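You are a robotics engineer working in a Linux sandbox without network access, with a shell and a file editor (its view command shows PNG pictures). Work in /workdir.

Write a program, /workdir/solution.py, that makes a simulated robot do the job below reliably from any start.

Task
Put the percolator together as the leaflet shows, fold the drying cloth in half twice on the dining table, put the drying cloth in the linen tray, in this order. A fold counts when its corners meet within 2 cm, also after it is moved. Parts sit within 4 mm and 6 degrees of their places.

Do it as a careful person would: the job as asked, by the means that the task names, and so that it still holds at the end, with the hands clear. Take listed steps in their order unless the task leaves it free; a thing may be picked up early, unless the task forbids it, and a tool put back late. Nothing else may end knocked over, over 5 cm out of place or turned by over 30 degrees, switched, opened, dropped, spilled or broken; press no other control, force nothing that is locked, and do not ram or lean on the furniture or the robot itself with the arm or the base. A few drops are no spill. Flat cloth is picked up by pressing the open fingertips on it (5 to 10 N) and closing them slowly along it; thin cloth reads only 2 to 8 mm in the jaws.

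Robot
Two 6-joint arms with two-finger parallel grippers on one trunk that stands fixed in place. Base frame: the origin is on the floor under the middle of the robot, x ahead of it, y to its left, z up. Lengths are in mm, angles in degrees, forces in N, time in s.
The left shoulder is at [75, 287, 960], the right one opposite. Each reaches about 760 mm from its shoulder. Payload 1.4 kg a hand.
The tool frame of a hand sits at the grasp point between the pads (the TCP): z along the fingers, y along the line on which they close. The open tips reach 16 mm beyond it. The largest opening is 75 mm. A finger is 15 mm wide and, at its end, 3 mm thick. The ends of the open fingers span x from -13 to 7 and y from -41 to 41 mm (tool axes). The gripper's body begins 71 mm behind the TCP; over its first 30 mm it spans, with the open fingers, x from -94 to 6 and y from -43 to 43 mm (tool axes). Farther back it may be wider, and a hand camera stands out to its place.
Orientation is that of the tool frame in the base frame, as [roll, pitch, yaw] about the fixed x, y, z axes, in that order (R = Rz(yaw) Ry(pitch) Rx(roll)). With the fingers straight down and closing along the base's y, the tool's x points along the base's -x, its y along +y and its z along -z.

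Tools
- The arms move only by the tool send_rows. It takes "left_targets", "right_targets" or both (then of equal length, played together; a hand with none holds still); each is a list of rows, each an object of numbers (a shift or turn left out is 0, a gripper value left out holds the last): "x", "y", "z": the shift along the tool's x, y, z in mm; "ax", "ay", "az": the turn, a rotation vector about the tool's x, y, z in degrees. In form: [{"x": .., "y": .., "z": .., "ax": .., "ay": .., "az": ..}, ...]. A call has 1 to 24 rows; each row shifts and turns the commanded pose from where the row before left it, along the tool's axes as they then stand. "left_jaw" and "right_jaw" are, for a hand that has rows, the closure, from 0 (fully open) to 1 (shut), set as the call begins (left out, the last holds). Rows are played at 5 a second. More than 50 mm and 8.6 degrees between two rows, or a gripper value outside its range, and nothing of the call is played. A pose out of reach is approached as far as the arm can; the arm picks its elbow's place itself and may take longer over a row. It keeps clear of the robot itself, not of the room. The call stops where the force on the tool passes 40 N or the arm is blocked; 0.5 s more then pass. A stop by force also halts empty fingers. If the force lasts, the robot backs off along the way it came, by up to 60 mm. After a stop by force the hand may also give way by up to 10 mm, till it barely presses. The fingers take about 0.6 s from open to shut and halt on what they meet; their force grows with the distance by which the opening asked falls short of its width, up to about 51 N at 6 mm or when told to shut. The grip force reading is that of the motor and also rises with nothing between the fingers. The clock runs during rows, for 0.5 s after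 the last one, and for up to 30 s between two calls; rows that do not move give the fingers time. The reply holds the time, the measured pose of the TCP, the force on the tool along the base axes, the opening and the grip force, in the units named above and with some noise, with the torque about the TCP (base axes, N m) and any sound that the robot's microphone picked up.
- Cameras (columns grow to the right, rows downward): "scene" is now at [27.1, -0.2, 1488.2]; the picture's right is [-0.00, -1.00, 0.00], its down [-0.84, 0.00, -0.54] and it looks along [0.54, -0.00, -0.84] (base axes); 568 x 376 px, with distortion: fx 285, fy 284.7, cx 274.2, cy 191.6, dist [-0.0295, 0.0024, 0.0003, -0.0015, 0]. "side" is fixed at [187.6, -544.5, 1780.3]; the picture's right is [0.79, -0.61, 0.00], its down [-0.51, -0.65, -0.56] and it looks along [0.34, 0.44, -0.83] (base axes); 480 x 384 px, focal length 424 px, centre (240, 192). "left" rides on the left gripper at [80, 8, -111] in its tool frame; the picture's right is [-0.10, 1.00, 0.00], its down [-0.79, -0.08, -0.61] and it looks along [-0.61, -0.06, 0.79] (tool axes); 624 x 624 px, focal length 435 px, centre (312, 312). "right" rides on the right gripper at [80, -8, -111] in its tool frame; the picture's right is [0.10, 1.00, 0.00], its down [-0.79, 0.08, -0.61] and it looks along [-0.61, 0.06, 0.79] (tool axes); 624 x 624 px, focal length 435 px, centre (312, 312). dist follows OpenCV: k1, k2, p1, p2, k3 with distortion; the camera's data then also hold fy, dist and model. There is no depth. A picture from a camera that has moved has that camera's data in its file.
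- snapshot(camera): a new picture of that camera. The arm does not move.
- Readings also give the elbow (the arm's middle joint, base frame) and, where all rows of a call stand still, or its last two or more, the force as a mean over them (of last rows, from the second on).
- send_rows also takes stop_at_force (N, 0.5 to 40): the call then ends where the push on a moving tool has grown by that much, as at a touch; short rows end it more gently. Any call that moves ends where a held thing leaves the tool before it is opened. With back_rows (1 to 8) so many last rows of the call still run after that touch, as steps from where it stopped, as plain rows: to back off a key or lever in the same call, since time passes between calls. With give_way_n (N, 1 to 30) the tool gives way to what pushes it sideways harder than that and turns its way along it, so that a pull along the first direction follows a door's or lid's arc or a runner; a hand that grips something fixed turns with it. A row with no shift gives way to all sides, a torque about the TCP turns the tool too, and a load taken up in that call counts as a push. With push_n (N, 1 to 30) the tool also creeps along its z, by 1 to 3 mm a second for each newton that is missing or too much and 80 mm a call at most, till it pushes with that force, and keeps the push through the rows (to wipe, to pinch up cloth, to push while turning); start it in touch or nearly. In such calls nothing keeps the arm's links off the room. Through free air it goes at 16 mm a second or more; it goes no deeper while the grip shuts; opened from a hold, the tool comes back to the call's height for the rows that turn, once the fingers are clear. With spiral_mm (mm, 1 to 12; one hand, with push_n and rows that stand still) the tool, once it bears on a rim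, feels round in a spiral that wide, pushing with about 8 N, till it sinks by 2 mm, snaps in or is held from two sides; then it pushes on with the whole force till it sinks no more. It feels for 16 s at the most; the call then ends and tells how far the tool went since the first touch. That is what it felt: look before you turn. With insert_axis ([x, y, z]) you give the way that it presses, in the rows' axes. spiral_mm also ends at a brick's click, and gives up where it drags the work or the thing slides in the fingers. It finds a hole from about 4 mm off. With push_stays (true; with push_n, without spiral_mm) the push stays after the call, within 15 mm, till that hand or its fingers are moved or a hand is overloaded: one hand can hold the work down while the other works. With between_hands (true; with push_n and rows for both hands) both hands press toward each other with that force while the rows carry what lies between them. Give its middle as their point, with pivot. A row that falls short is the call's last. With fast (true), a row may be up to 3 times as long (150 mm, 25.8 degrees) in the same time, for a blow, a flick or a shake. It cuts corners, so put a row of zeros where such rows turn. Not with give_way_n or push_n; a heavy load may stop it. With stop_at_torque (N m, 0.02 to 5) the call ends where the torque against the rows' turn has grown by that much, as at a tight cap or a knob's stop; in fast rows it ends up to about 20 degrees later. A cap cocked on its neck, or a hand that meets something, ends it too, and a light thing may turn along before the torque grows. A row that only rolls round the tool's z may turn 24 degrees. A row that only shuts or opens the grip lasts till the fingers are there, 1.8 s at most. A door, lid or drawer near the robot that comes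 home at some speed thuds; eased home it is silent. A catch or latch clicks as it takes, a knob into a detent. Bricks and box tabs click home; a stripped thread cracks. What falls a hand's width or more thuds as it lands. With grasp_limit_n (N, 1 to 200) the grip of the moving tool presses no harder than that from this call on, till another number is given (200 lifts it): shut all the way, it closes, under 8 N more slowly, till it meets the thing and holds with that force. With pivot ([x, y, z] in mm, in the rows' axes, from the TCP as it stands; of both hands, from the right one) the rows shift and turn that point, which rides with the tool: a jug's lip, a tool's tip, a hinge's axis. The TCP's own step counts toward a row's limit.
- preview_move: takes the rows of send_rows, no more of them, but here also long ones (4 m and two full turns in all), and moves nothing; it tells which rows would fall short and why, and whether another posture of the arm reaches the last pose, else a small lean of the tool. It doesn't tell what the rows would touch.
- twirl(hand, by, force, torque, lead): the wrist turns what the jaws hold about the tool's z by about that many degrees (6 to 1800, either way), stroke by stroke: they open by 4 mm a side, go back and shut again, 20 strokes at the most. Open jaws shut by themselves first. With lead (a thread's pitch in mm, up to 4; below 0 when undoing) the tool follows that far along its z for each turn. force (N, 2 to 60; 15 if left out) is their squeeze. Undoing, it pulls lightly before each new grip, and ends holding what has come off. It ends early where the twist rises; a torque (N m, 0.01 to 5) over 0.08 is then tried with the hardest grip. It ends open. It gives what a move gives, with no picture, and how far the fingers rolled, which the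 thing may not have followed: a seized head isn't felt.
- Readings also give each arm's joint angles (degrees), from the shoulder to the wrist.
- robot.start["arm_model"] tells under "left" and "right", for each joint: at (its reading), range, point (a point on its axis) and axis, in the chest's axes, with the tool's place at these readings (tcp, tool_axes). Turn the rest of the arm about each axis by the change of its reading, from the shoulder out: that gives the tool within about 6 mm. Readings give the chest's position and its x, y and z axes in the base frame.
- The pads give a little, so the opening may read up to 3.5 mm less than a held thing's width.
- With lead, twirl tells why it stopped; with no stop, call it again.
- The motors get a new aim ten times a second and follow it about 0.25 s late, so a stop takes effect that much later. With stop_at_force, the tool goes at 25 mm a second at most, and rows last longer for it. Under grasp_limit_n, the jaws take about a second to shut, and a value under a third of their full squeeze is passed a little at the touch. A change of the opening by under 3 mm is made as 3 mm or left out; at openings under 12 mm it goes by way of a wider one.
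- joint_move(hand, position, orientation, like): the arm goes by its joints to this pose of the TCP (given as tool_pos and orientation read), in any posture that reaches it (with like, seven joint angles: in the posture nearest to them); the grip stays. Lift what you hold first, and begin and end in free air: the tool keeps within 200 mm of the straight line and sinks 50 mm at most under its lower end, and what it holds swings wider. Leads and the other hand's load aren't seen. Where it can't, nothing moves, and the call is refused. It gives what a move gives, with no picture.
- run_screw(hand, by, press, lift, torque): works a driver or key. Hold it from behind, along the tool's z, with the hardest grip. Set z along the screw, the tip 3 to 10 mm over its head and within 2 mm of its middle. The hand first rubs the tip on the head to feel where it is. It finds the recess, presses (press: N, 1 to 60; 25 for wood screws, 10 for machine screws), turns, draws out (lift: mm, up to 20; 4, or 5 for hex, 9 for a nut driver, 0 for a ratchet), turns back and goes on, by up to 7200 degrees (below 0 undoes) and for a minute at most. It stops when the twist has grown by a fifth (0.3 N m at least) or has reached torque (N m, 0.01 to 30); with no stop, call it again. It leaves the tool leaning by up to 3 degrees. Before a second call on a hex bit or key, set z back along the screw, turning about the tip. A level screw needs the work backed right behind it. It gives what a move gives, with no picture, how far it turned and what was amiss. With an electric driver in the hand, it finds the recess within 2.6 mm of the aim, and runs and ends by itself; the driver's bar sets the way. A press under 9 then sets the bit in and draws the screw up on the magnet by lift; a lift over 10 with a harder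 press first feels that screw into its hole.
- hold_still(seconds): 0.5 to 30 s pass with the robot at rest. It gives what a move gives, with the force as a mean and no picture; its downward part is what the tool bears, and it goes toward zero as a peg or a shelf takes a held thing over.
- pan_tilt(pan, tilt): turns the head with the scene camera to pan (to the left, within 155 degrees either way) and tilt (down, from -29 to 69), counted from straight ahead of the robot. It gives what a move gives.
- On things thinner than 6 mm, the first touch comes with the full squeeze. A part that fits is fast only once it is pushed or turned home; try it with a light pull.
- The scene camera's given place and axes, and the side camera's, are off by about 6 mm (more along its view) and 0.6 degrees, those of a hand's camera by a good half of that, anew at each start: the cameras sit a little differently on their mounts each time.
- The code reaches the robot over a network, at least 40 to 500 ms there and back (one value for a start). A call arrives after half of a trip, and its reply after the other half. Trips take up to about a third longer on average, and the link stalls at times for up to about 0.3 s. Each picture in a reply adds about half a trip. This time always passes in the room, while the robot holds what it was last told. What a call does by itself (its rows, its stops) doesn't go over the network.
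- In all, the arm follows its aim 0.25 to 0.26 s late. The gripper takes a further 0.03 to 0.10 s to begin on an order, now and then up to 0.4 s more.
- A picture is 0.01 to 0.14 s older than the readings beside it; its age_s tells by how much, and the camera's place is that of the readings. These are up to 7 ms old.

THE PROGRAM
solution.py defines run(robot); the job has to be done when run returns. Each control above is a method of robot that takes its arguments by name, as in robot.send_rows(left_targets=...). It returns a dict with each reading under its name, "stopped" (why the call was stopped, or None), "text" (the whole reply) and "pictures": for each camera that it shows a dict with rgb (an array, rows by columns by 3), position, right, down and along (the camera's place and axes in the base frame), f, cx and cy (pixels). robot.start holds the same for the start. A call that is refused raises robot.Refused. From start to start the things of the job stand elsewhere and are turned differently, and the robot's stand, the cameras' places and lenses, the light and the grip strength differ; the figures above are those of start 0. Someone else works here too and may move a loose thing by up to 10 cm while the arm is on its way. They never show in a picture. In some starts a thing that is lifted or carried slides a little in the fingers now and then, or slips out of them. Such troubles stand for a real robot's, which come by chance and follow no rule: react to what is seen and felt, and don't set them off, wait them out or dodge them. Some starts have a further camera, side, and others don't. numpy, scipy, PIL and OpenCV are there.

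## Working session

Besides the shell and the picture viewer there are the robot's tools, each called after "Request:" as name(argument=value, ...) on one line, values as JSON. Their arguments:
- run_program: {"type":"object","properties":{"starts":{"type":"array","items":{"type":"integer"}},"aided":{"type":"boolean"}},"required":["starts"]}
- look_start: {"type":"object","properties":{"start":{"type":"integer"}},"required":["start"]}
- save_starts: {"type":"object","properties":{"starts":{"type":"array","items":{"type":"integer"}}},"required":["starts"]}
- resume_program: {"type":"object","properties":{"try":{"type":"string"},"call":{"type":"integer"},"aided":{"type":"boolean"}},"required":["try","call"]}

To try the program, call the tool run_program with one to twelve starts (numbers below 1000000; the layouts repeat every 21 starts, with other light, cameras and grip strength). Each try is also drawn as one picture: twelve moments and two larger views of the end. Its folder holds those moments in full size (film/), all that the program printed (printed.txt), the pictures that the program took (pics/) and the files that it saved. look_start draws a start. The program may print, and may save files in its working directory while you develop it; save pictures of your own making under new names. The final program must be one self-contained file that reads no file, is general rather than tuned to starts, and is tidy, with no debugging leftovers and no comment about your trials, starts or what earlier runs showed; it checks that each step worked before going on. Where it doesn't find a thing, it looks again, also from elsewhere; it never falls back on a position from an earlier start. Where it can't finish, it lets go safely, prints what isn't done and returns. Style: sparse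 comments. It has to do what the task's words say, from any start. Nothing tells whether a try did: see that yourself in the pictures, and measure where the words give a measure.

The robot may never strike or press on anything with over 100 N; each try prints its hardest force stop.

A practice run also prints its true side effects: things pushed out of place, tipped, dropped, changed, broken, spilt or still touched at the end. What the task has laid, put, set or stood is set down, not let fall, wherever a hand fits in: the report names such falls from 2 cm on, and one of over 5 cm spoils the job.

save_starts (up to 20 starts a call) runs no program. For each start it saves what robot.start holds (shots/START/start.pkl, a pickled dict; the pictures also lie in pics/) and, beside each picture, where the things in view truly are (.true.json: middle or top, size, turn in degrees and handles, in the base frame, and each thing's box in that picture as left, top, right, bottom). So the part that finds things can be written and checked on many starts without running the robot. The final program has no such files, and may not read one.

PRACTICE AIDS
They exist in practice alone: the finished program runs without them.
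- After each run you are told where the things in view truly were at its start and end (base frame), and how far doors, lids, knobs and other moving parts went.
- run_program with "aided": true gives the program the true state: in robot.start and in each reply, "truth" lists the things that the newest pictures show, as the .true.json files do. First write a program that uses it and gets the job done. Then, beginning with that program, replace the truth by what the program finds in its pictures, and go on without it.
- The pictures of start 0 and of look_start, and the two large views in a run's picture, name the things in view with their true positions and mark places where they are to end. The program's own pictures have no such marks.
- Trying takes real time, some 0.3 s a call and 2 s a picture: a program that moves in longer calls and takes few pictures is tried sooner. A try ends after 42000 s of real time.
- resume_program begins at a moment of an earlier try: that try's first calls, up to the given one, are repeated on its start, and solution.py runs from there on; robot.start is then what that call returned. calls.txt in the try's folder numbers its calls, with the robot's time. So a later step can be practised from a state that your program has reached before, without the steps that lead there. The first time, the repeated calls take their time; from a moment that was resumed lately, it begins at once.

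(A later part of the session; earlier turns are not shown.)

View /workdir/pics/m.png

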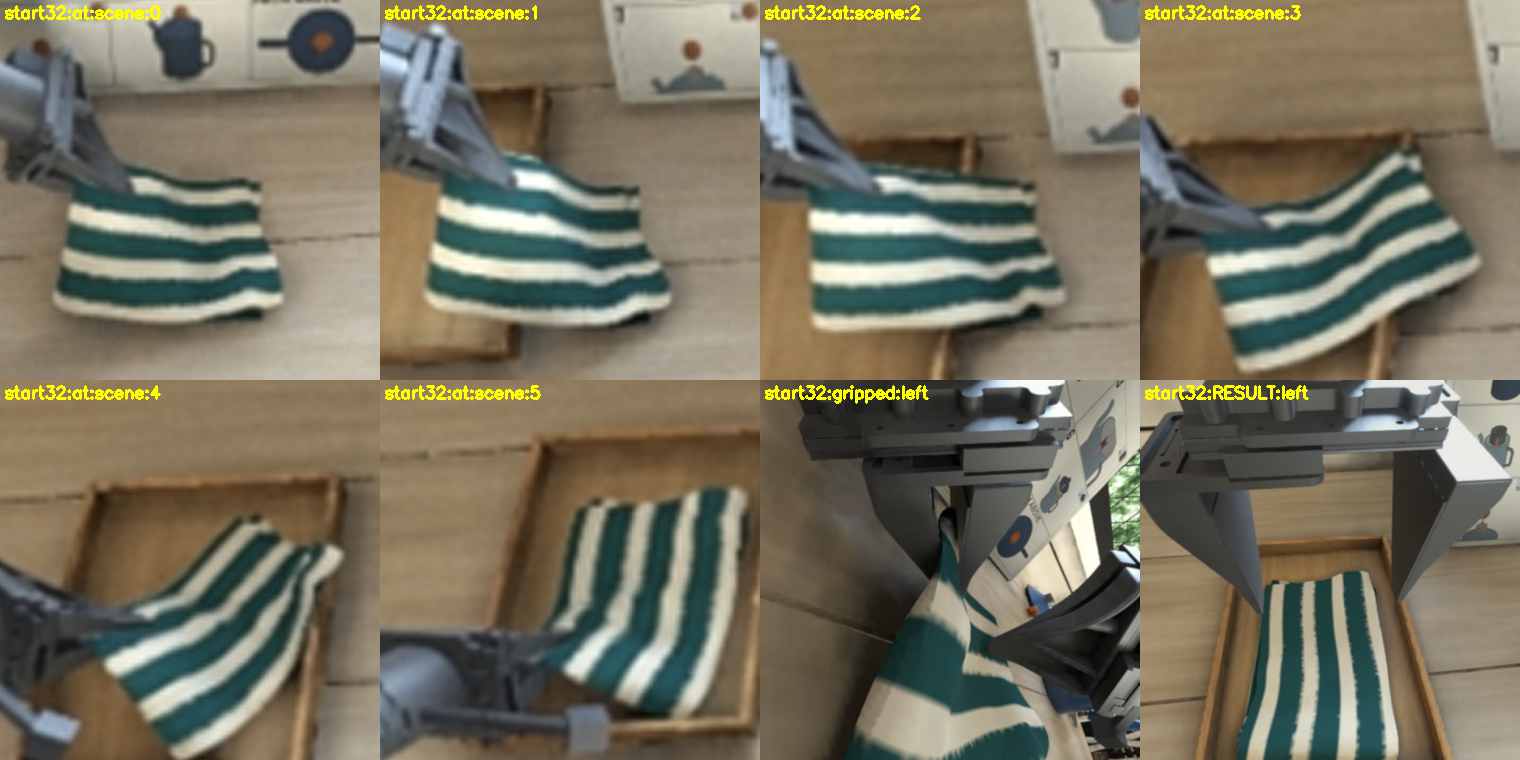

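```bash
cd /workdir && wc -l dev/src/*.py && cat dev/src/g_fold.py && cat dev/x37.py dev/x36.py dev/x35.py
```

```text
  229 dev/src/a_core.py
   59 dev/src/a_debug.py
  540 dev/src/b_vision.py
  110 dev/src/c_room.py
  106 dev/src/d_drive.py
  202 dev/src/e_find.py
  296 dev/src/f_assemble.py
  241 dev/src/g_fold.py
 1783 total


class Folder(Assembler):
    """Folds the cloth with both hands and lays it in the tray."""

    def reach(self, goals, step=22.0, **options):
        """Fingertips to their places, straight and in step; a hand leans where it must."""
        ends = {arm: arm.reading_for(*arm.stance(*goal)) for arm, goal in goals.items()}
        count = max(len(between(arm.aim, end, step)) for arm, end in ends.items())
        return self.play({arm: between(arm.aim, end, step, count=count) for arm, end in ends.items()}, **options)

    def shift(self, arms, shift, step, **options):
        return self.play({arm: between(arm.aim, (arm.aim[0] + shift, arm.aim[1]), step) for arm in arms}, **options)

    def squeeze(self, arms, width, rest, **options):
        closures = {arm.side + "_jaw": float(1 - width / 75) for arm in arms}
        return self.play({arm: [] for arm in arms}, rest, **closures, **options)

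    def find_cloth(self):
        for arm in self.arms.values():
            self.park(arm)
        self.scene = self.view("scene")
        self.find_furniture(self.scene)
        points = self.scene.cloth()
        points = points[norm(points - np.median(points, 0)) < 290]
        middle, size, yaw = cv2.minAreaRect(np.float32(points[:, :2]))
        self.cloth.put(middle, (yaw + 90 * (size[0] > size[1]) + 90) % 180 - 90, 8)
        match = self.cloth.fit(self.scene, self.covers(self.scene))
        LOG("cloth", middle, size, match, self.belief["cloth"])  #D

    def sight_cloth(self, arm):
        view = self.view(arm.side)
        match = self.cloth.fit(view, self.covers(view))
        LOG("  cloth", arm.side, match, self.belief["cloth"][:2], self.belief["cloth"][2] / DEG)  #D
        SHOW(self, view, [self.cloth], {"cloth": match})  #D
        return view

    def pinch_stance(self, arm):
        """How far from the middle this hand pinches the cloth, and its tool axes there."""
        p, R = self.cloth.pose()
        spans, swings, leans = grid(np.arange(156, 105, -8), np.arange(-10, 11, 5), np.arange(-15, 16, 5)).reshape(-1, 3).T
        axes = facing(heading(R[:, 1]) + swings, leans)
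        tips = p - arm.mirror * spans[:, None] * R[:, 1]
        q, miss = arm.solve(tips - 16 * axes[..., 2] + np.reshape([0, 20, 45], (3, 1, 1)) * UP, axes)
        gap = self.room.clearance(arm, q, 62, table=50).min(0)
        cost = 200 * (miss.max(0) > 0.5) + 5 * np.maximum(12 - gap, 0) + 0.3 * (156 - spans) + 0.8 * np.abs(swings) + 0.5 * np.abs(leans)
        k = cost.argmin()
        LOG("pinch", arm.side, spans[k], swings[k], leans[k], gap[k], cost[k])  #D
        return spans[k], axes[k]

    def holding(self, arm, least=1.2):
        return least < arm.width < least + 3

    def pinch(self):
        """Both hands take up the cloth by its middle line; tells whether they have it."""
        hands, cloth, stances = (self.left, self.right), self.cloth, {}

        def goals(height):
            return {arm: (cloth.at(PAR("px", 0), -arm.mirror * span, height), R) for arm, (span, R) in stances.items()}

        self.squeeze(hands, PAR("w", 62), 2)
        self.travel(self.left, *self.left.stance(cloth.at(40, 0, 200), facing(-20, 10)))
        self.sight_cloth(self.left)
        for arm in hands:
            stances[arm] = self.pinch_stance(arm)
            self.travel(arm, *arm.stance(*goals(130)[arm]))
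            self.sight_cloth(arm)
        self.reach(goals(18), 15, rest=2)
        for arm in hands:
            self.sight_cloth(arm)
        for arm in hands:
            self.settle(arm, *arm.stance(*goals(18)[arm]))
        # The arms are softer the farther they reach.
        depths = {arm: 18 + norm((arm.tip() - arm.base)[:2]) ** 2 / PAR("soft", 7500) for arm in hands}
        self.play({arm: between(arm.aim, (arm.aim[0] - depths[arm] * UP, arm.aim[1]), 20, count=6) for arm in hands}, rest=2)
        LOG("pressed", *[(arm.tip() - goals(0)[arm][0], arm.force[2], "tilt", round(arm.pose()[1][2, 1] / DEG, 1)) for arm in hands])  #D
        for share in (2 / 3, 1 / 3):
            self.squeeze(hands, share * PAR("w", 62), 2)
        self.squeeze(hands, 0, 6, grasp_limit_n=40)
        LOG("pinched", *[(arm.tip() - goals(0)[arm][0], arm.width) for arm in hands])  #D
        PICS(self, "pinched", "left", "right", look=False)  #D
        if all(map(self.holding, hands)):
            return True
        self.squeeze(hands, PAR("w", 62), 5)
        self.shift(hands, 70 * UP, 15)
        return False

    def fold_once(self):
        """Lift the cloth by its middle and lay it down toward the robot. The left hand keeps its hold."""
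        hands = self.left, self.right
        middle, axes = self.cloth.pose()
        holds = {arm: ((arm.tip() - middle) @ axes[:, 1] - PAR("pull", 3) * arm.mirror, axes.T @ arm.pose()[1]) for arm in hands}
        crease = np.array([max(345, self.room.leaflet.foot[0] - 300), np.clip(self.parts["pot"].at()[1] + 309, middle[1] - 10, middle[1] + 45), TABLE])
        roll, drag = PAR("roll", 0), PAR("drag", 0)
        for place, R, roll in ((middle + 70 * UP, axes, 0), (middle + 140 * UP, axes, 0), (crease + [170 + drag, 0, 140], EYE, 0),
                               (crease + [100 + drag, 0, 105], EYE, roll / 2), (crease + [drag, 0, 9], EYE, roll), (crease + PAR("z1", 6) * UP, EYE, roll)):
            self.reach({arm: (place + span * R[:, 1], rot(-roll * DEG * EYE[1]) @ R @ tool) for arm, (span, tool) in holds.items()}, 25)
            if not all(map(self.holding, hands)):
                raise Trouble("the cloth slipped out of the fingers")
        self.jaws(self.right, 19, rest=5)
        self.nudge(self.right, -50 * self.right.pose()[1][:, 2])
        self.travel(self.right, np.array([250, self.right.tip()[1] - 250, 1000.0]), facing(0, 10))
        PICS(self, "strip", "left", look=False)  #D

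    def turn(self):
        """The left hand lifts its end of the strip and turns it over like a page."""
        hold = self.left.tip() * [1, 1, 0] + TABLE * UP
        for shift, yaw, pitch in (([10, 0, 100], 80, 0), ([40, 0, 175], 20, 0), ([70, -20, 180], -50, 0),
                                  ([85, -40, 175], -100, 0), ([85, -40, 183], -100, 20)):
            self.reach({self.left: (hold + shift, facing(yaw, pitch))}, 25)

    def find_flap(self, view, half, guess, height, yaw=0.0):
        """The free corner of the layer on top, and axes: outward across the stripes, and along them to the crease."""
        corner, yaw, score = self.sweep(view, np.float32(view.teal()), self.cloth.flap_marks(half, height),
                                        guess[0] + np.array([-60, 60]), guess[1] + np.array([-60, 60]), yaw + np.arange(-20, 21, 10), 0.1)
        LOG("flap", corner, yaw, score)  #D
        if score < 0.55:
            raise Trouble("the cloth does not lie as it should")
        corner, axes, match = self.cloth.fit_flap(view, self.covers(view), half, corner, yaw, height)
        SHOW(self, view, [self.cloth], {"cloth": match})  #D
        return corner, axes

    def clamp(self, place):
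        """The right hand takes the two corners that hang from the left."""
        arm, R = self.right, facing(80, 63)
        self.jaws(arm, 75)
        self.travel(arm, *arm.stance(place - 90 * level(80) + 10 * UP, R))
        self.reach({arm: (place, R)}, 10)
        self.settle(arm, *arm.stance(place, R))
        self.jaws(arm, 30, rest=2)
        self.jaws(arm, 0, rest=6, grasp_limit_n=40)

    def held_corner(self):
        """Where the corner stands out of the right hand's jaws, in their plane, from the fingertips."""
        view, (_, R), tip = self.view("left"), self.right.pose(), self.right.tip()
        offsets = grid(np.arange(-20, 70, 0.5), [0], np.arange(-60, 30, 0.5))[:, 0]
        pixels = view.project(tip + offsets @ R.T)
        teal = np.uint8((sample(np.float32(view.teal()), pixels) > 0.5) & view.shows(pixels, 0))
        points = offsets[cv2.morphologyEx(teal, cv2.MORPH_OPEN, np.ones((3, 3))) > 0]
        return points[(points @ [0.7, 0, -0.7]).argmax()] if len(points) > 200 else None

    def lay(self, corner, axes, held, steps):
        """Both hands carry their end of the strip over the other end."""
        yaw = heading(axes[:, 1])
        for l_place, pitch, roll, r_place, tip, turn in steps:
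            R = rot(axes @ [-tip, turn, 0] * DEG) @ facing(yaw - 22, 90, -90)
            self.reach({self.left: (corner + axes @ l_place, rot(-roll * DEG * axes[:, 1]) @ facing(yaw - 180, pitch)),
                        self.right: (corner + axes @ r_place - R @ held * [1, 1, 0], R)}, 20)
        return corner + axes @ r_place - R @ held * [1, 1, 0], R

    def fold_again(self):
        left, right = self.left, self.right
        self.turn()
        corner, axes = self.find_flap(self.view("scene"), 1, left.tip() + [5, -200, 0], 3)
        CORNERS(self, "turned", False); LOG("lying", corner, heading(axes[:, 1]), "hang", np.mean(_T["cloth"]["own_corners"][2:], 0) + self.off - left.tip() if "cloth" in _T else "")  #D
        KEEP(self, "turned")  #D
        self.clamp(left.tip() + [0, PAR("cy", -50), -84])
        self.lay(corner, axes, np.zeros(3), [([-70, 188, 178], 25, 10, [-15, 155, 100], 15, 55), ([-85, 180, 165], 30, 10, [-22, 150, 105], 35, 0)])
        held = self.held_corner()
        CORNERS(self, "held", False); LOG("held", held, right.width, *[(c + self.off - right.tip()) @ right.pose()[1] for c in _T.get("cloth", {}).get("own_corners", [])[2:]])  #D
        aim = corner + axes @ [PAR("ax", -3), PAR("ay", 2), 0]
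        goal = self.lay(aim, axes, held, [([-107, 165, 135], 28, 35, [0, 122, 112], 35, 10), ([-112, 110, 100], 28, 45, [0, 66, 88], 35, 20),
                                          ([-112, 65, 50], 28, 45, [0, 20, 42], 35, 22), ([-112, 45, 22], 28, 45, [0, 0, 14], 35, 22)])
        self.jaws(left, 20, rest=5)
        self.nudge(left, axes @ [-15, 0, 30], step=15)
        self.reach({left: (corner + axes @ [-70, 150, 150], facing(heading(axes[:, 1]) - 180, 0))}, left_jaw=0.0)
        self.settle(right, *right.stance(*goal), within=1.5, tries=2)
        PICS(self, "left off", "left", look=False)  #D
        self.jaws(right, 12, rest=5)
        self.nudge(right, 3 * UP - 36 * level(heading(axes[:, 1]) - 23), step=8)
        self.reach({right: (right.tip() + 20 * UP, right.pose()[1])})
        self.reach({right: (corner + axes @ [-40, -10, 90], facing(60, 50, -45))})
        return corner, axes

    def scoop(self, corner, axes):
        """The right hand pins the corners while the left slides a finger under the second crease and shuts on it."""
        left, right, view = self.left, self.right, self.view("left")
        corner, axes = self.find_flap(view, -1, corner, 7, heading(axes[:, 0]))
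        across, along, _ = ((view.cloth(TABLE + 6) - corner) @ axes).T
        length = np.percentile(along[(np.abs(across + PAR("b", 35)) < 30) & (along < 260)], 99.8)
        CORNERS(self, "folded", False); LOG("length", length, heading(axes[:, 1]))  #D
        edge, yaw = corner + axes @ [-PAR("b", 35), length, 0], heading(axes[:, 1]) - 180

        def lower_tip(depth, height, pitch=60, width=55):
            R = facing(yaw, pitch, -90)
            return edge + axes @ [0, -depth, height] + width / 2 * R[:, 1] * np.sign(R[2, 1]), R

        for pitch in (60, 55, 50, 45):
            if self.room.clearance(left, left.solve(*left.stance(*lower_tip(-12, 0, pitch)))[0], 55, table=20) > 4:
                break
        LOG("scoop pitch", pitch)  #D
        self.jaws(left, 55, rest=1)
        self.travel(left, *left.stance(*lower_tip(-12, 50, pitch)))
        pin = corner + axes @ [-PAR("pb", 40), PAR("pa", 40), 24], facing(60, 35)
        self.jaws(right, 0, rest=1)
        self.travel(right, *right.stance(pin[0] + 20 * UP, pin[1]))
        self.reach({right: pin, left: lower_tip(-12, 8, pitch)}, 10)
        self.settle(right, *right.stance(*pin), within=2, tries=2)
        self.nudge(right, -PAR("pin", 28) * UP, step=6)
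        self.reach({left: lower_tip(-12, -5, pitch)}, 4)
        self.reach({left: lower_tip(PAR("d", 40), -5)}, 5)
        PICS(self, "scooped", "left", look=False); LOG("  at", (left.tip() - lower_tip(PAR("d", 40), 0)[0]) @ axes, left.force, (right.tip() - corner) @ axes, right.force)  #D
        for before, width in zip((55, 32, 24, 16, 8), (32, 24, 16, 8, 3)):
            shift = lower_tip(0, PAR("rise", 0.55) * (before - width), 60, width)[0] - lower_tip(0, 0, 60, before)[0]
            self.nudge(left, shift, step=30, left_jaw=1 - width / 75 if width > 3 else 1.0, rest=1 if width > 3 else 6, grasp_limit_n=40)
        PICS(self, "gripped", "left", look=False)  #D
        self.nudge(right, axes @ [0, -20, 60], step=15)
        self.park(right)
        return axes

    def carry(self, axes):
        """Lift the cloth till it hangs, and draw it into the tray, corners first."""
        arm, tray = self.left, self.room.tray
        hold, yaw = arm.tip(), heading(axes[:, 1]) - 180
        for back, height, pitch in PAR("lift", ((15, 80, 45), (90, 230, 30))):
            self.reach({arm: (hold + axes @ [0, -back, height], facing(yaw, pitch, -90))})
        PICS(self, "hang", "scene", look=False)  #D
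        middle, axes = tray.pose()
        axes = rot(UP * ((heading(axes[:, 0]) + 90) % 180 - 90) * DEG)
        for ahead, height, pitch in PAR("lay", ((95, 238, 45), (85, 178, 35), (20, 113, 35), (PAR("end", -65), 20, 35))):
            self.reach({arm: (middle + axes @ [ahead, PAR("side", 25), height], facing(heading(axes[:, 0]), pitch, -90))})
            if PAR("pics", 0): PICS(self, ("lay", ahead, height), "scene", look=False)  #D
        self.jaws(arm, 20, rest=5)
        self.nudge(arm, axes @ [-25, 0, 30], step=15)
        self.nudge(arm, 70 * UP, step=15)
        self.jaws(arm, 75, rest=1)
        self.reach({arm: (middle + axes @ [-50, 0, 160], facing(heading(axes[:, 0]), 0))})
        C = PICS(self, "RESULT", "left", look=False); LOG("in tray", (C.mean(0) + self.off - middle) @ axes if C is not None else "", _T.get("cloth", {}).get("top_z"))  #D

    def do_cloth(self):
        for _ in range(3):
            self.find_cloth()
            self.off = (self.cloth.at(0, 0, 0) - np.mean(_T["cloth"]["own_corners"], 0)) * [1, 1, 0] if "cloth" in _T else 0; C0 = np.mean(_T["cloth"]["own_corners"], 0) if "cloth" in _T else 0; KEEP(self, "flat")  #D
            if self.pinch():
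                break
        self.off = (self.cloth.at(0, 0, 0) - C0) * [1, 1, 0]  #D
        self.fold_once()
        if PAR("stop", 0) == 1: return CORNERS(self, "end")  #D
        self.flap = self.fold_again()
        KEEP(self, "folded")  #D
        self.carry(self.scoop(*self.flap))
class Drag(Folder):
    def carry(self, axes):
        arm, tray = self.left, self.room.tray
        hold, yaw = arm.tip(), heading(axes[:, 1]) - 180
        middle, T = tray.pose(); tyaw=(heading(T[:, 0]) + 90) % 180 - 90; T = rot(UP * tyaw * DEG)
        u0,v0,_=(hold-middle)@T; LOG('start',u0,v0,tyaw)
        for u,v,z,h,p in PAR('path',()):
            u=u0 if u is None else u; v=v0 if v is None else v
            self.reach({arm:(middle+T@[u,v,z],facing(yaw if h is None else tyaw+h,p,-90))})
            C=PICS(self,('at',round(u),round(v),z),'scene',look=False)
            if C is not None: LOG('   tail',(C.mean(0)+self.off-middle)@T,'tip',(arm.tip()-middle)@T)
        self.jaws(arm, 16, rest=5)
        self.nudge(arm, -45*arm.pose()[1][:,2]+10*UP, step=15)
        self.nudge(arm, 60 * UP, step=15)
        self.jaws(arm, 75, rest=1)
        self.reach({arm: (middle + T @ [-50, 0, 160], facing(tyaw, 0))})
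        C = PICS(self, "RESULT", "left", look=False); LOG("in tray", (C.mean(0) + self.off - middle) @ T, _T.get("cloth", {}).get("top_z"))
def run(robot):
    j,name=checkpoint(robot,Drag)
    try: j.carry(j.scoop(*j.flap))
    except Trouble as e: print('GAVE UP',e); LOG('GAVE UP',e)


def nextpar(key):
    import json,os
    Q=json.load(open('/workdir/dev/queue.json')); q=Q.get(str(key),Q.get('*',[{}]))
    for k in range(999):
        try: os.close(os.open(f'/workdir/dev/taken/{key}_{k}',os.O_CREAT|os.O_EXCL)); break
        except FileExistsError: pass
    _PAR.update(Q.get('all',{})); _PAR.update(q[k%len(q)]); LOG('PAR',key,str(_PAR))
def checkpoint(robot,cls):
    import glob,re
    for f in sorted(glob.glob('/workdir/runs/*/k*.pkl'))[::-1]:
        if int(f.split('/')[3][:3])<95: break
        try: j=AGAIN(cls,robot,f)
        except Exception: continue
        if max(norm(a.p-robot.start[a.side+'_tool_pos']) for a in j.arms.values())<0.6:
            LOG('FROM',f); nextpar(re.search(r'start(\d+)',f)[1]); return j,f.split('_')[-1][:-4]
    raise Exception('no checkpoint')
def run(robot):
    j,name=checkpoint(robot,Folder)
    try: j.carry(j.scoop(*j.flap))
    except Trouble as e: print('GAVE UP',e); LOG('GAVE UP',e)


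def fake(j):
    P=j.parts; P['lid'].put([0,0,108],1,P['pot']); P['knob'].put([0,0,37.4],1,P['lid'])
def layout(robot):
    import json,glob
    for t in robot.start['truth']:
        if t['name']=='drying cloth': c=np.mean(t['own_corners'],0)
    L=json.load(open('/workdir/dev/layouts.json')); return int(np.argmin(norm(np.array(L)-c[:2])))
def nextpar(key):
    import json,os
    Q=json.load(open('/workdir/dev/queue.json')); q=Q.get(str(key),Q.get('*',[{}]))
    for k in range(999):
        try: os.close(os.open(f'/workdir/dev/taken/{key}_{k}',os.O_CREAT|os.O_EXCL)); break
        except FileExistsError: pass
    _PAR.update(Q.get('all',{})); _PAR.update(q[k%len(q)]); LOG('PAR',key,str(_PAR))
def run(robot):
    NOTE(robot.start); _LOG[2]=0; nextpar(layout(robot)); j=Folder(robot)
    try:
        j.survey(); fake(j); j.do_cloth()
    except Trouble as e: print('GAVE UP',e); LOG('GAVE UP',e)
```

```bash
cd /workdir && cat dev/src/a_core.py dev/src/a_debug.py dev/src/d_drive.py
```

```text
"""Put the percolator together, fold the drying cloth twice and lay it in the linen tray."""
import itertools
from collections import namedtuple

import cv2
import numpy as np
from scipy.ndimage import distance_transform_edt
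from scipy.spatial.transform import Rotation

TABLE = 750.0
EYE = np.eye(3)
UP = EYE[2]
DEG = np.pi / 180
MATCH = 0.5


class Trouble(Exception):
    """A step has failed."""


def rot(vector):
    return Rotation.from_rotvec(np.reshape(vector, (-1, 3))).as_matrix().reshape(np.shape(vector) + (3,))


def rotvec(matrix):
    return Rotation.from_matrix(np.reshape(matrix, (-1, 3, 3))).as_rotvec().reshape(np.shape(matrix)[:-1])


def norm(v):
    return np.linalg.norm(v, axis=-1)


def unit(v):
    return v / (norm(v)[..., None] + 1e-12)


def skew(v):
    return np.cross(EYE, v)


def heading(v):
    return np.arctan2(v[..., 1], v[..., 0]) / DEG


def level(yaw):
    return np.stack([np.cos(yaw * DEG), np.sin(yaw * DEG), 0.0 * yaw], -1)


def grid(*axes):
    return np.stack(np.meshgrid(*axes, indexing="ij"), -1).astype(float)


def polyline(corners, step):
    corners = np.array(corners, float)
    return np.vstack([np.linspace(a, b, int(norm(b - a) / step) + 2) for a, b in zip(corners, corners[1:])])


def facing(yaw, pitch, spin=0.0):
    """Tool axes with the fingers leaning out from straight down by pitch, toward yaw."""
    turns = [rot(np.multiply.outer(angle, axis) * DEG) for angle, axis in ((yaw, UP), (180.0 - pitch, EYE[1]), (spin, UP))]
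    return turns[0] @ turns[1] @ turns[2]


def twists(point, axes):
    """Twists (v, w) of shifts along, and of turns about, three axes through a point."""
    return np.block([[axes, skew(point) @ axes], [np.zeros((3, 3)), axes]])


class Belief:
    """One Gaussian over all that is uncertain: arm errors, camera errors and the places of things."""

    def __init__(self):
        self.mean, self.cov, self.index = np.zeros(0), np.zeros((0, 0)), {}

    def __getitem__(self, name):
        return self.mean[self.index[name]]

    def reset(self, name, mean, spread):
        if name not in self.index:
            self.index[name] = slice(len(self.mean), len(self.mean) + len(spread))
            self.mean, self.cov = np.pad(self.mean, (0, len(spread))), np.pad(self.cov, (0, len(spread)))
        i = self.index[name]
        self.mean[i] = mean
        self.cov[i, :] = self.cov[:, i] = 0
        self.cov[i, i] = np.diag(np.square(spread))

    def loosen(self, names, spread):
        """Allow for a change that these blocks have all made alike."""
        change = sum(self.place(name, np.diag(spread)) for name in names)
        self.cov = self.cov + change.T @ change

    def place(self, name, block):
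        """Widen the derivatives by one block to derivatives by the whole state."""
        whole = np.zeros((len(block), len(self.mean)))
        whole[:, self.index[name]] = block
        return whole

    def save(self):
        return self.mean.copy(), self.cov.copy()

    def restore(self, saved):
        self.mean, self.cov = saved[0].copy(), saved[1].copy()

    def update(self, prior, rows, misses):
        """One Gauss-Newton step from the prior; rows and misses are in standard deviations."""
        mean, cov = prior
        basis, rows = np.linalg.qr(rows)
        misses = basis.T @ misses + rows @ (self.mean - mean)
        gain = np.linalg.solve(rows @ cov @ rows.T + np.eye(len(rows)), rows @ cov).T
        keep = np.eye(len(mean)) - gain @ rows
        self.mean, self.cov = mean + gain @ misses, keep @ cov @ keep.T + gain @ gain.T


class Arm:
    """Kinematics of one arm, and where its tool truly is."""

    JOINTS = [0, 1, 3, 4, 5, 6]
    MASSES = np.triu(np.tile([1.2, 1.0, 0.4, 0.4, 0.7], (5, 1)))
    ERRORS = np.r_[np.array([0.4, 0.15, 0.5, 1.4, 1.2, 1.7]) * DEG,      # zero points
                   np.array([0.06, 0.05, 0.3, 0.5, 0.3]) * DEG,          # sag per N m
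                   np.full(5, 0.2 * DEG),                                # backlash
                   4.5, 4.5, 4.0, 0.6 * DEG, 0.7 * DEG,                  # place of the base
                   0.6, 0.6, 0.6]                                        # link lengths
    PLAY = np.r_[np.array([0.09, 0.015, 0.025, 0.04, 0.07, 0.04]) * DEG, 0.2, 0.2, 0.2]

    def __init__(self, side, start, belief):
        self.side, self.belief = side, belief
        self.mirror = 1 if side == "right" else -1
        model, chest = start["arm_model"][side], np.array(start["chest position"])
        self.zero = np.array(model["at"])[self.JOINTS] * DEG
        self.limits = (np.array(model["range"])[self.JOINTS] + [[3, -3], [3, -3], [12, -3], [3, -3], [4, -4], [4, -4]]).T * DEG
        self.points = np.array(model["point"])[self.JOINTS] + chest
        self.axes = unit(np.array(model["axis"])[self.JOINTS])
        self.skews = [skew(axis) for axis in self.axes]
        self.tcp = np.array(model["tcp"]) + chest
        self.tcp_axes = rot(rotvec(np.array(model["tool_axes"]).T))
        self.base = self.points[0]
        self.read(start)
        p, R = picture_pose(start["pictures"][side])
        self.mount = (p - self.p) @ self.R, self.R.T @ R
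        self.aim, self.load = (self.p, self.R), None
        belief.reset(side, 0, self.ERRORS)
        belief.reset(side + " play", 0, self.PLAY)
        belief.reset(side + " mount", 0, [4, 3.5, 4.5] + [0.35 * DEG] * 3)

    def read(self, reply):
        self.p = np.array(reply[self.side + "_tool_pos"])
        self.R = Rotation.from_euler("xyz", reply[self.side + "_orientation"], degrees=True).as_matrix()
        self.q = np.array(reply[self.side + "_joint angles"])[self.JOINTS] * DEG
        self.width = reply[self.side + "_gripper_width"]
        self.force = np.array(reply[self.side + "_ft_force"])
        self.basis = self.error_basis(*self.chain(self.q))

    def chain(self, q):
        """Tool place, tool axes, joint axes and joint points for a batch of joint angles."""
        R, shift, axes, points = np.broadcast_to(EYE, q.shape[:-1] + (3, 3)), 0, [], []
        for i, K in enumerate(self.skews):
            axes.append(R @ self.axes[i])
            points.append(R @ self.points[i] + shift)
            angle = (q[..., i] - self.zero[i])[..., None, None]
            R = R @ (EYE + np.sin(angle) * K + (1 - np.cos(angle)) * (K @ K))
            shift = points[-1] - R @ self.points[i]
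        return R @ self.tcp + shift, R @ self.tcp_axes, np.stack(axes, -2), np.stack(points, -2)

    def error_basis(self, p, R, axes, points):
        """Twists of the tool per unit of each arm error, and per unit of play."""
        joints = np.concatenate([np.cross(points, axes), axes], -1)
        centres = np.concatenate([(points[..., 1:3, :] + points[..., 2:4, :]) / 2, points[..., 4:, :],
                                  (p + R @ [-40, 0, -90])[..., None, :]], -2)
        levers = self.MASSES @ centres - self.MASSES.sum(1)[:, None] * points[..., 1:, :]
        torque = -0.00981 * np.cross(axes[..., 1:, :], levers)[..., 2:]
        links = unit(np.diff(points[..., 1:5, :], axis=-2)) @ np.eye(3, 6)
        base = np.broadcast_to(twists(self.base, EYE).T, joints.shape)
        loaded = joints[..., 1:, :]
        return (np.concatenate([joints, loaded * torque, loaded * np.tanh(torque / 0.05), base[..., :5, :], links], -2),
                np.concatenate([joints, base[..., :3, :]], -2))

    def corrected(self, p, R, basis):
        twist = self.belief[self.side] @ basis[0] + self.belief[self.side + " play"] @ basis[1]
        return p + twist[..., :3] + np.cross(twist[..., 3:], p), rot(twist[..., 3:]) @ R

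    def pose(self):
        return self.corrected(self.p, self.R, self.basis)

    def tip(self):
        p, R = self.pose()
        return p + 16 * R[:, 2]

    def twist(self):
        return self.belief.place(self.side, self.basis[0].T) + self.belief.place(self.side + " play", self.basis[1].T)

    def true_chain(self, q):
        chain = self.chain(q)
        return self.corrected(*chain[:2], self.error_basis(*chain)) + chain[2:]

    def solve(self, p, R, lever=200.0):
        """Joint angles for a batch of true poses, and by how much they miss; a short lever lets the tool lean."""
        p, R = np.broadcast_arrays(np.asarray(p, float)[..., None], R)
        p = p[..., 0]
        q = np.zeros(p.shape[:-1] + (6,)) + np.array([0, 30, 90, 45, 90, 0]) * DEG
        q[..., 0] = heading(p - 150 * R[..., 2] - self.base) * DEG * self.axes[0, 2]
        for k in range(24):
            p0, R0, axes, points = self.true_chain(q) if k > 5 else self.chain(q)
            miss = np.concatenate([p - p0, lever * rotvec(R @ R0.swapaxes(-1, -2))], -1)[..., None]
            if k > 5 and np.abs(miss).max() < 0.03:
                break
            J = np.concatenate([np.cross(axes, p0[..., None, :] - points), lever * axes], -1)
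            pull = (J @ miss)[..., 0]
            J = J * ~((q <= self.limits[0]) & (pull < 0) | (q >= self.limits[1]) & (pull > 0))[..., None]
            step = np.linalg.solve(J @ J.swapaxes(-1, -2) + 100 * np.eye(6), J @ miss)[..., 0]
            q = np.clip(q + step / np.maximum(1, np.abs(step).max(-1, keepdims=True) / 0.35), *self.limits)
        return q, norm(miss[..., 0])

    def stance(self, tip, R):
        """The pose nearest to these tool axes in which the fingertips reach this place."""
        for _ in range(2):
            R = self.true_chain(self.solve(tip - 16 * R[..., 2], R, lever=25)[0])[1]
        return tip - 16 * R[..., 2], R

    def reading_for(self, p, R):
        """What the readings say when the tool is truly at these poses."""
        chain = self.chain(self.solve(p, R)[0])
        true_p, true_R = self.corrected(*chain[:2], self.error_basis(*chain))
        return p + chain[0] - true_p, chain[1] @ true_R.swapaxes(-1, -2) @ R


def picture_pose(picture):
    axes = np.array([picture["right"], picture["down"], picture["along"]], float).T
    return np.array(picture["position"], float), rot(rotvec(axes))
np.set_printoptions(suppress=True,precision=2,linewidth=200,legacy='1.25')  #D
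_LOG=[None,0,0]  #D
def LOG(*a,level=1):  #D
    if _LOG[0] is None: _LOG[0]=open('log.txt','a')  #D
    print(*[round(float(x),2) if isinstance(x,(float,np.floating)) else (' '.join(str(y) for y in x) if isinstance(x,tuple) else x) for x in a],file=_LOG[0],flush=True)  #D
def SHOW(job,view,parts,matches):  #D
    im=view.rgb[...,::-1].copy()  #D
    for b in parts:  #D
        if b.known:  #D
            o=Outline(view,b,job.covers(view))  #D
            for x in (o.projected()[0] if len(o.points) else []): cv2.circle(im,tuple(np.int32(x*16)),6,(0,0,255) if (matches.get(b.name) or 0)>MATCH else (255,0,255),-1,shift=4)  #D
    _LOG[1]=_LOG[2]; cv2.imwrite(f'v{_LOG[1]:03d}.jpg',im,[1,92])  #D
    LOG(f'  v{_LOG[1]}',view.name,' '.join(f'{k}:{v:.2f}' for k,v in matches.items() if v is not None))  #D
_T={}  #D
_NAMES={'coffee pot':'pot','pump stem':'stem','copper spring':'spring','coffee filter cup':'cup','spreader plate':'plate','coffee pot lid':'lid','amber knob':'knob','drying cloth':'cloth','linen tray':'tray'}  #D
def NOTE(reply):  #D
    _LOG[2]+=1  #D
    for t in reply.get('truth') or []: _T.setdefault(_NAMES.get(t['name'],t['name']),{}).update(t)  #D
def TRUE(name,ref=None):  #D
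    if 'centre' not in _T.get(name,{}) or ref and 'centre' not in _T.get(ref,{}): return ''  #D
    t=_T[name]; return str((np.r_[t['centre'][:2],t['foot_top_z'][0]-750]-(np.r_[_T[ref]['centre'][:2],0] if ref else 0)).tolist())+' tilt '+str(t.get('tilt'))  #D
def _classes():  #D
    import sys,types  #D
    m=sys.modules['sol']=types.ModuleType('sol')  #D
    for k,v in list(globals().items()):  #D
        if isinstance(v,type) and v.__module__ in(Belief.__module__,'sol',Part.__module__,Trouble.__module__) and v.__module__!='builtins' or isinstance(v,type) and k in('Belief','Arm','Shape','Part','Tray','Cloth','Flat','Leaflet','Fingers','View','Room','Job','Assembler','Folder','Aided','Drag'): setattr(m,k,v)  #D
    for k,v in vars(m).items():  #D
        if isinstance(v,type): v.__module__='sol'  #D
def _dump(obj,path):  #D
    import pickle; _classes(); ids={id(s):n for n,s in SHAPES.items()}  #D
    class P(pickle.Pickler):  #D
        def persistent_id(self,o): return ids.get(id(o))  #D
    P(open(path,'wb')).dump(obj)  #D
def _load(path):  #D
    import pickle; _classes()  #D
    class U(pickle.Unpickler):  #D
        def persistent_load(self,n): return SHAPES[n]  #D
    return U(open(path,'rb')).load()  #D
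def KEEP(job,name):  #D
    d={k:v for k,v in vars(job).items() if k not in('robot','reply')}  #D
    if d.get('scene'): d['scene'].maps={}  #D
    _dump((d,_LOG[1:]),f'k{_LOG[2]}_{name}.pkl'); LOG('KEEP',name,'call',_LOG[2])  #D
def STATE(job,camera,picture):  #D
    d={k:v for k,v in vars(job).items() if k not in('robot','reply','scene')}; _dump((d,camera,{k:v for k,v in picture.items() if k!='rgb'},dict(_T)),f's{_LOG[2]:03d}.pkl')  #D
def AGAIN(cls,robot,path):  #D
    j=cls.__new__(cls); d,_LOG[1:]=_load(path); vars(j).update(d); j.robot=robot  #D
    for n,p in j.parts.items(): p.shape=SHAPES[n]  #D
    for f in j.fingers.values(): f.__init__(f.arm)  #D
    return j  #D
def CORNERS(job,tag,look=True):  #D
    if look: job.view('scene')  #D
    if 'own_corners' not in _T.get('cloth',{}): return  #D
    C=np.array(_T['cloth']['own_corners'],float); D=C[[0,2,3]]-C[1]  #D
    LOG('CORNERS',_LOG[2],tag,'spread',int(max(norm(a-b) for a in C for b in C)+.5),'O',(C[1]+getattr(job,'off',0)-[0,0,750]).round(),'rel',D.astype(int).tolist(),'43',(C[3]-C[2]).astype(int).tolist(),'L',(job.left.tip()-[0,0,750]).round(),job.left.width,'R',(job.right.tip()-[0,0,750]).round(),job.right.width); return C  #D
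def PICS(job,tag,*cams,look=True):  #D
    for c in cams: job.view(c)  #D
    return CORNERS(job,tag,look)  #D
_PAR={}  #D
def PAR(name,value): return _PAR.get(name,value)  #D


def between(start, goal, step, turn=7.5, count=1):
    """Poses along the straight way to the goal, at most a step and a turn apart."""
    swing = rotvec(goal[1] @ start[1].T)
    count = max(count, int(max(norm(goal[0] - start[0]) / step, norm(swing) / DEG / turn)) + 1)
    return [(start[0] + (goal[0] - start[0]) * k / count, rot(swing * k / count) @ start[1]) for k in range(1, count + 1)]


class Driver:
    """Moves the arms in true coordinates and takes the pictures."""

    def __init__(self, robot):
        self.robot, self.belief = robot, Belief()
        self.room = Room(self.belief)
        self.room.arms = self.arms = {side: Arm(side, robot.start, self.belief) for side in ("left", "right")}
        self.left, self.right, self.parts = self.arms["left"], self.arms["right"], self.room.parts
        self.cloth = Cloth("cloth", self.belief)
        self.fingers = {side: Fingers(arm) for side, arm in self.arms.items()}

    def take(self, reply, moved=()):
        cut_short = reply["stopped"] or "short" in reply["text"]
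        for arm in self.arms.values():
            arm.read(reply)
            if cut_short and arm in moved:
                arm.aim = arm.p, arm.R
        self.reply = reply; _LOG[2] += 1  #D
        if "short" in reply["text"]: LOG("SHORT", " | ".join(l for l in reply["text"].splitlines() if "short" in l)[:600])  #D
        if reply["stopped"]: LOG("STOP", reply["stopped"])  #D
        LOG("   t", reply["time"], *[(a.side[0], a.pose()[0].round(1), (a.p - a.aim[0]).round(1), a.force, a.width) for a in moved], level=2)  #D
        return reply["stopped"]

    def play(self, paths, rest=1, **options):
        """Send the arms through these poses, given as the readings count; says why they stopped, if they did."""
        count, rows = max(map(len, paths.values())) + rest, {}
        for arm, path in paths.items():
            path = [arm.aim] + list(path)
            path += path[-1:] * (count + 1 - len(path))
            rows[arm] = [(dict(zip(("x", "y", "z", "ax", "ay", "az"),
                                   map(float, np.r_[(b[0] - a[0]) @ a[1], rotvec(a[1].T @ b[1]) / DEG]))), b)
                         for a, b in zip(path, path[1:])]
        for k in range(0, count, 24):
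            for arm in rows:
                arm.aim = rows[arm][k:k + 24][-1][1]
            targets = {arm.side + "_targets": [row for row, _ in rows[arm][k:k + 24]] for arm in rows}
            stopped = self.take(self.robot.send_rows(**targets, **options), rows)
            if stopped:
                return stopped
        return None

    def glide(self, arm, p, R, step=30.0, **options):
        """Straight to a true pose."""
        return self.play({arm: between(arm.aim, arm.reading_for(p, R), step)}, **options)

    def nudge(self, arm, shift, turn=np.zeros(3), step=20.0, via=(), **options):
        """Shift the commanded pose, by way of points given from the end."""
        end, R, path = arm.aim[0] + shift, rot(turn) @ arm.aim[1], [arm.aim]
        for offset in [*via, 0]:
            path += between(path[-1], (end + offset, R), step)
        return self.play({arm: path[1:]}, **options)

    def settle(self, arm, p, R, within=1.0, tries=4):
        for _ in range(tries):
            now_p, now_R = arm.pose()
            turn = rotvec(R @ now_R.T)
            if norm(p - now_p) < within and norm(turn) < within * DEG or self.nudge(arm, p - now_p, turn):
                return

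    def travel(self, arm, p, R, lever=200.0):
        """To a true pose by a clear way."""
        qs = self.room.route(arm, arm.solve(p, R, lever)[0])
        poses, path, step = list(zip(*arm.chain(qs)[:2])), [arm.aim], 32 if arm.load else 45
        for pose, after in zip(poses, poses[1:] + [None]):
            if after is None or len(between(path[-1], after, step)) > 1:
                path += between(path[-1], pose, step + 3, 8.3)
        stopped = self.play({arm: path[1:]}, rest=2)
        if stopped:
            raise Trouble(f"the {arm.side} arm was stopped on its way: {stopped}")
        if norm(arm.aim[0] - arm.p) > 7 or norm(rotvec(arm.aim[1] @ arm.R.T)) > 2.5 * DEG:
            LOG("RESYNC", arm.aim[0] - arm.p, rotvec(arm.aim[1] @ arm.R.T) / DEG)  #D
            arm.aim = arm.p, arm.R

    def park(self, arm):
        p = np.array([190, -520 * arm.mirror, 1020.0])
        if norm(arm.pose()[0] - p) > 30:
            self.travel(arm, p, facing(-55 * arm.mirror, 5))

    def jaws(self, arm, width, rest=3, **options):
        return self.play({arm: []}, rest, **{arm.side + "_jaw": float(np.clip(1 - width / 75, 0, 1))}, **options)

    def view(self, camera):
        reply = self.robot.snapshot(camera=camera)
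        NOTE(reply); STATE(self, camera, reply["pictures"][camera])  #D
        return View(reply["pictures"][camera], camera, self.belief, self.arms.get(camera))

    def covers(self, view):
        things = [part for part in self.parts.values() if part.known] + [self.room.leaflet, self.fingers.get(view.name)]
        return [thing for thing in things if thing]

    def calibrate(self, arm):
        """Find how the hand's camera sits, from its own fingers."""
        for width in (75, 24, 48):
            self.jaws(arm, width, rest=5)
            view = self.view(arm.side)
            match = track(view, [self.fingers[arm.side]], [])
            LOG("calibrate", arm.side, match, self.belief[arm.side + " mount"])  #D
```

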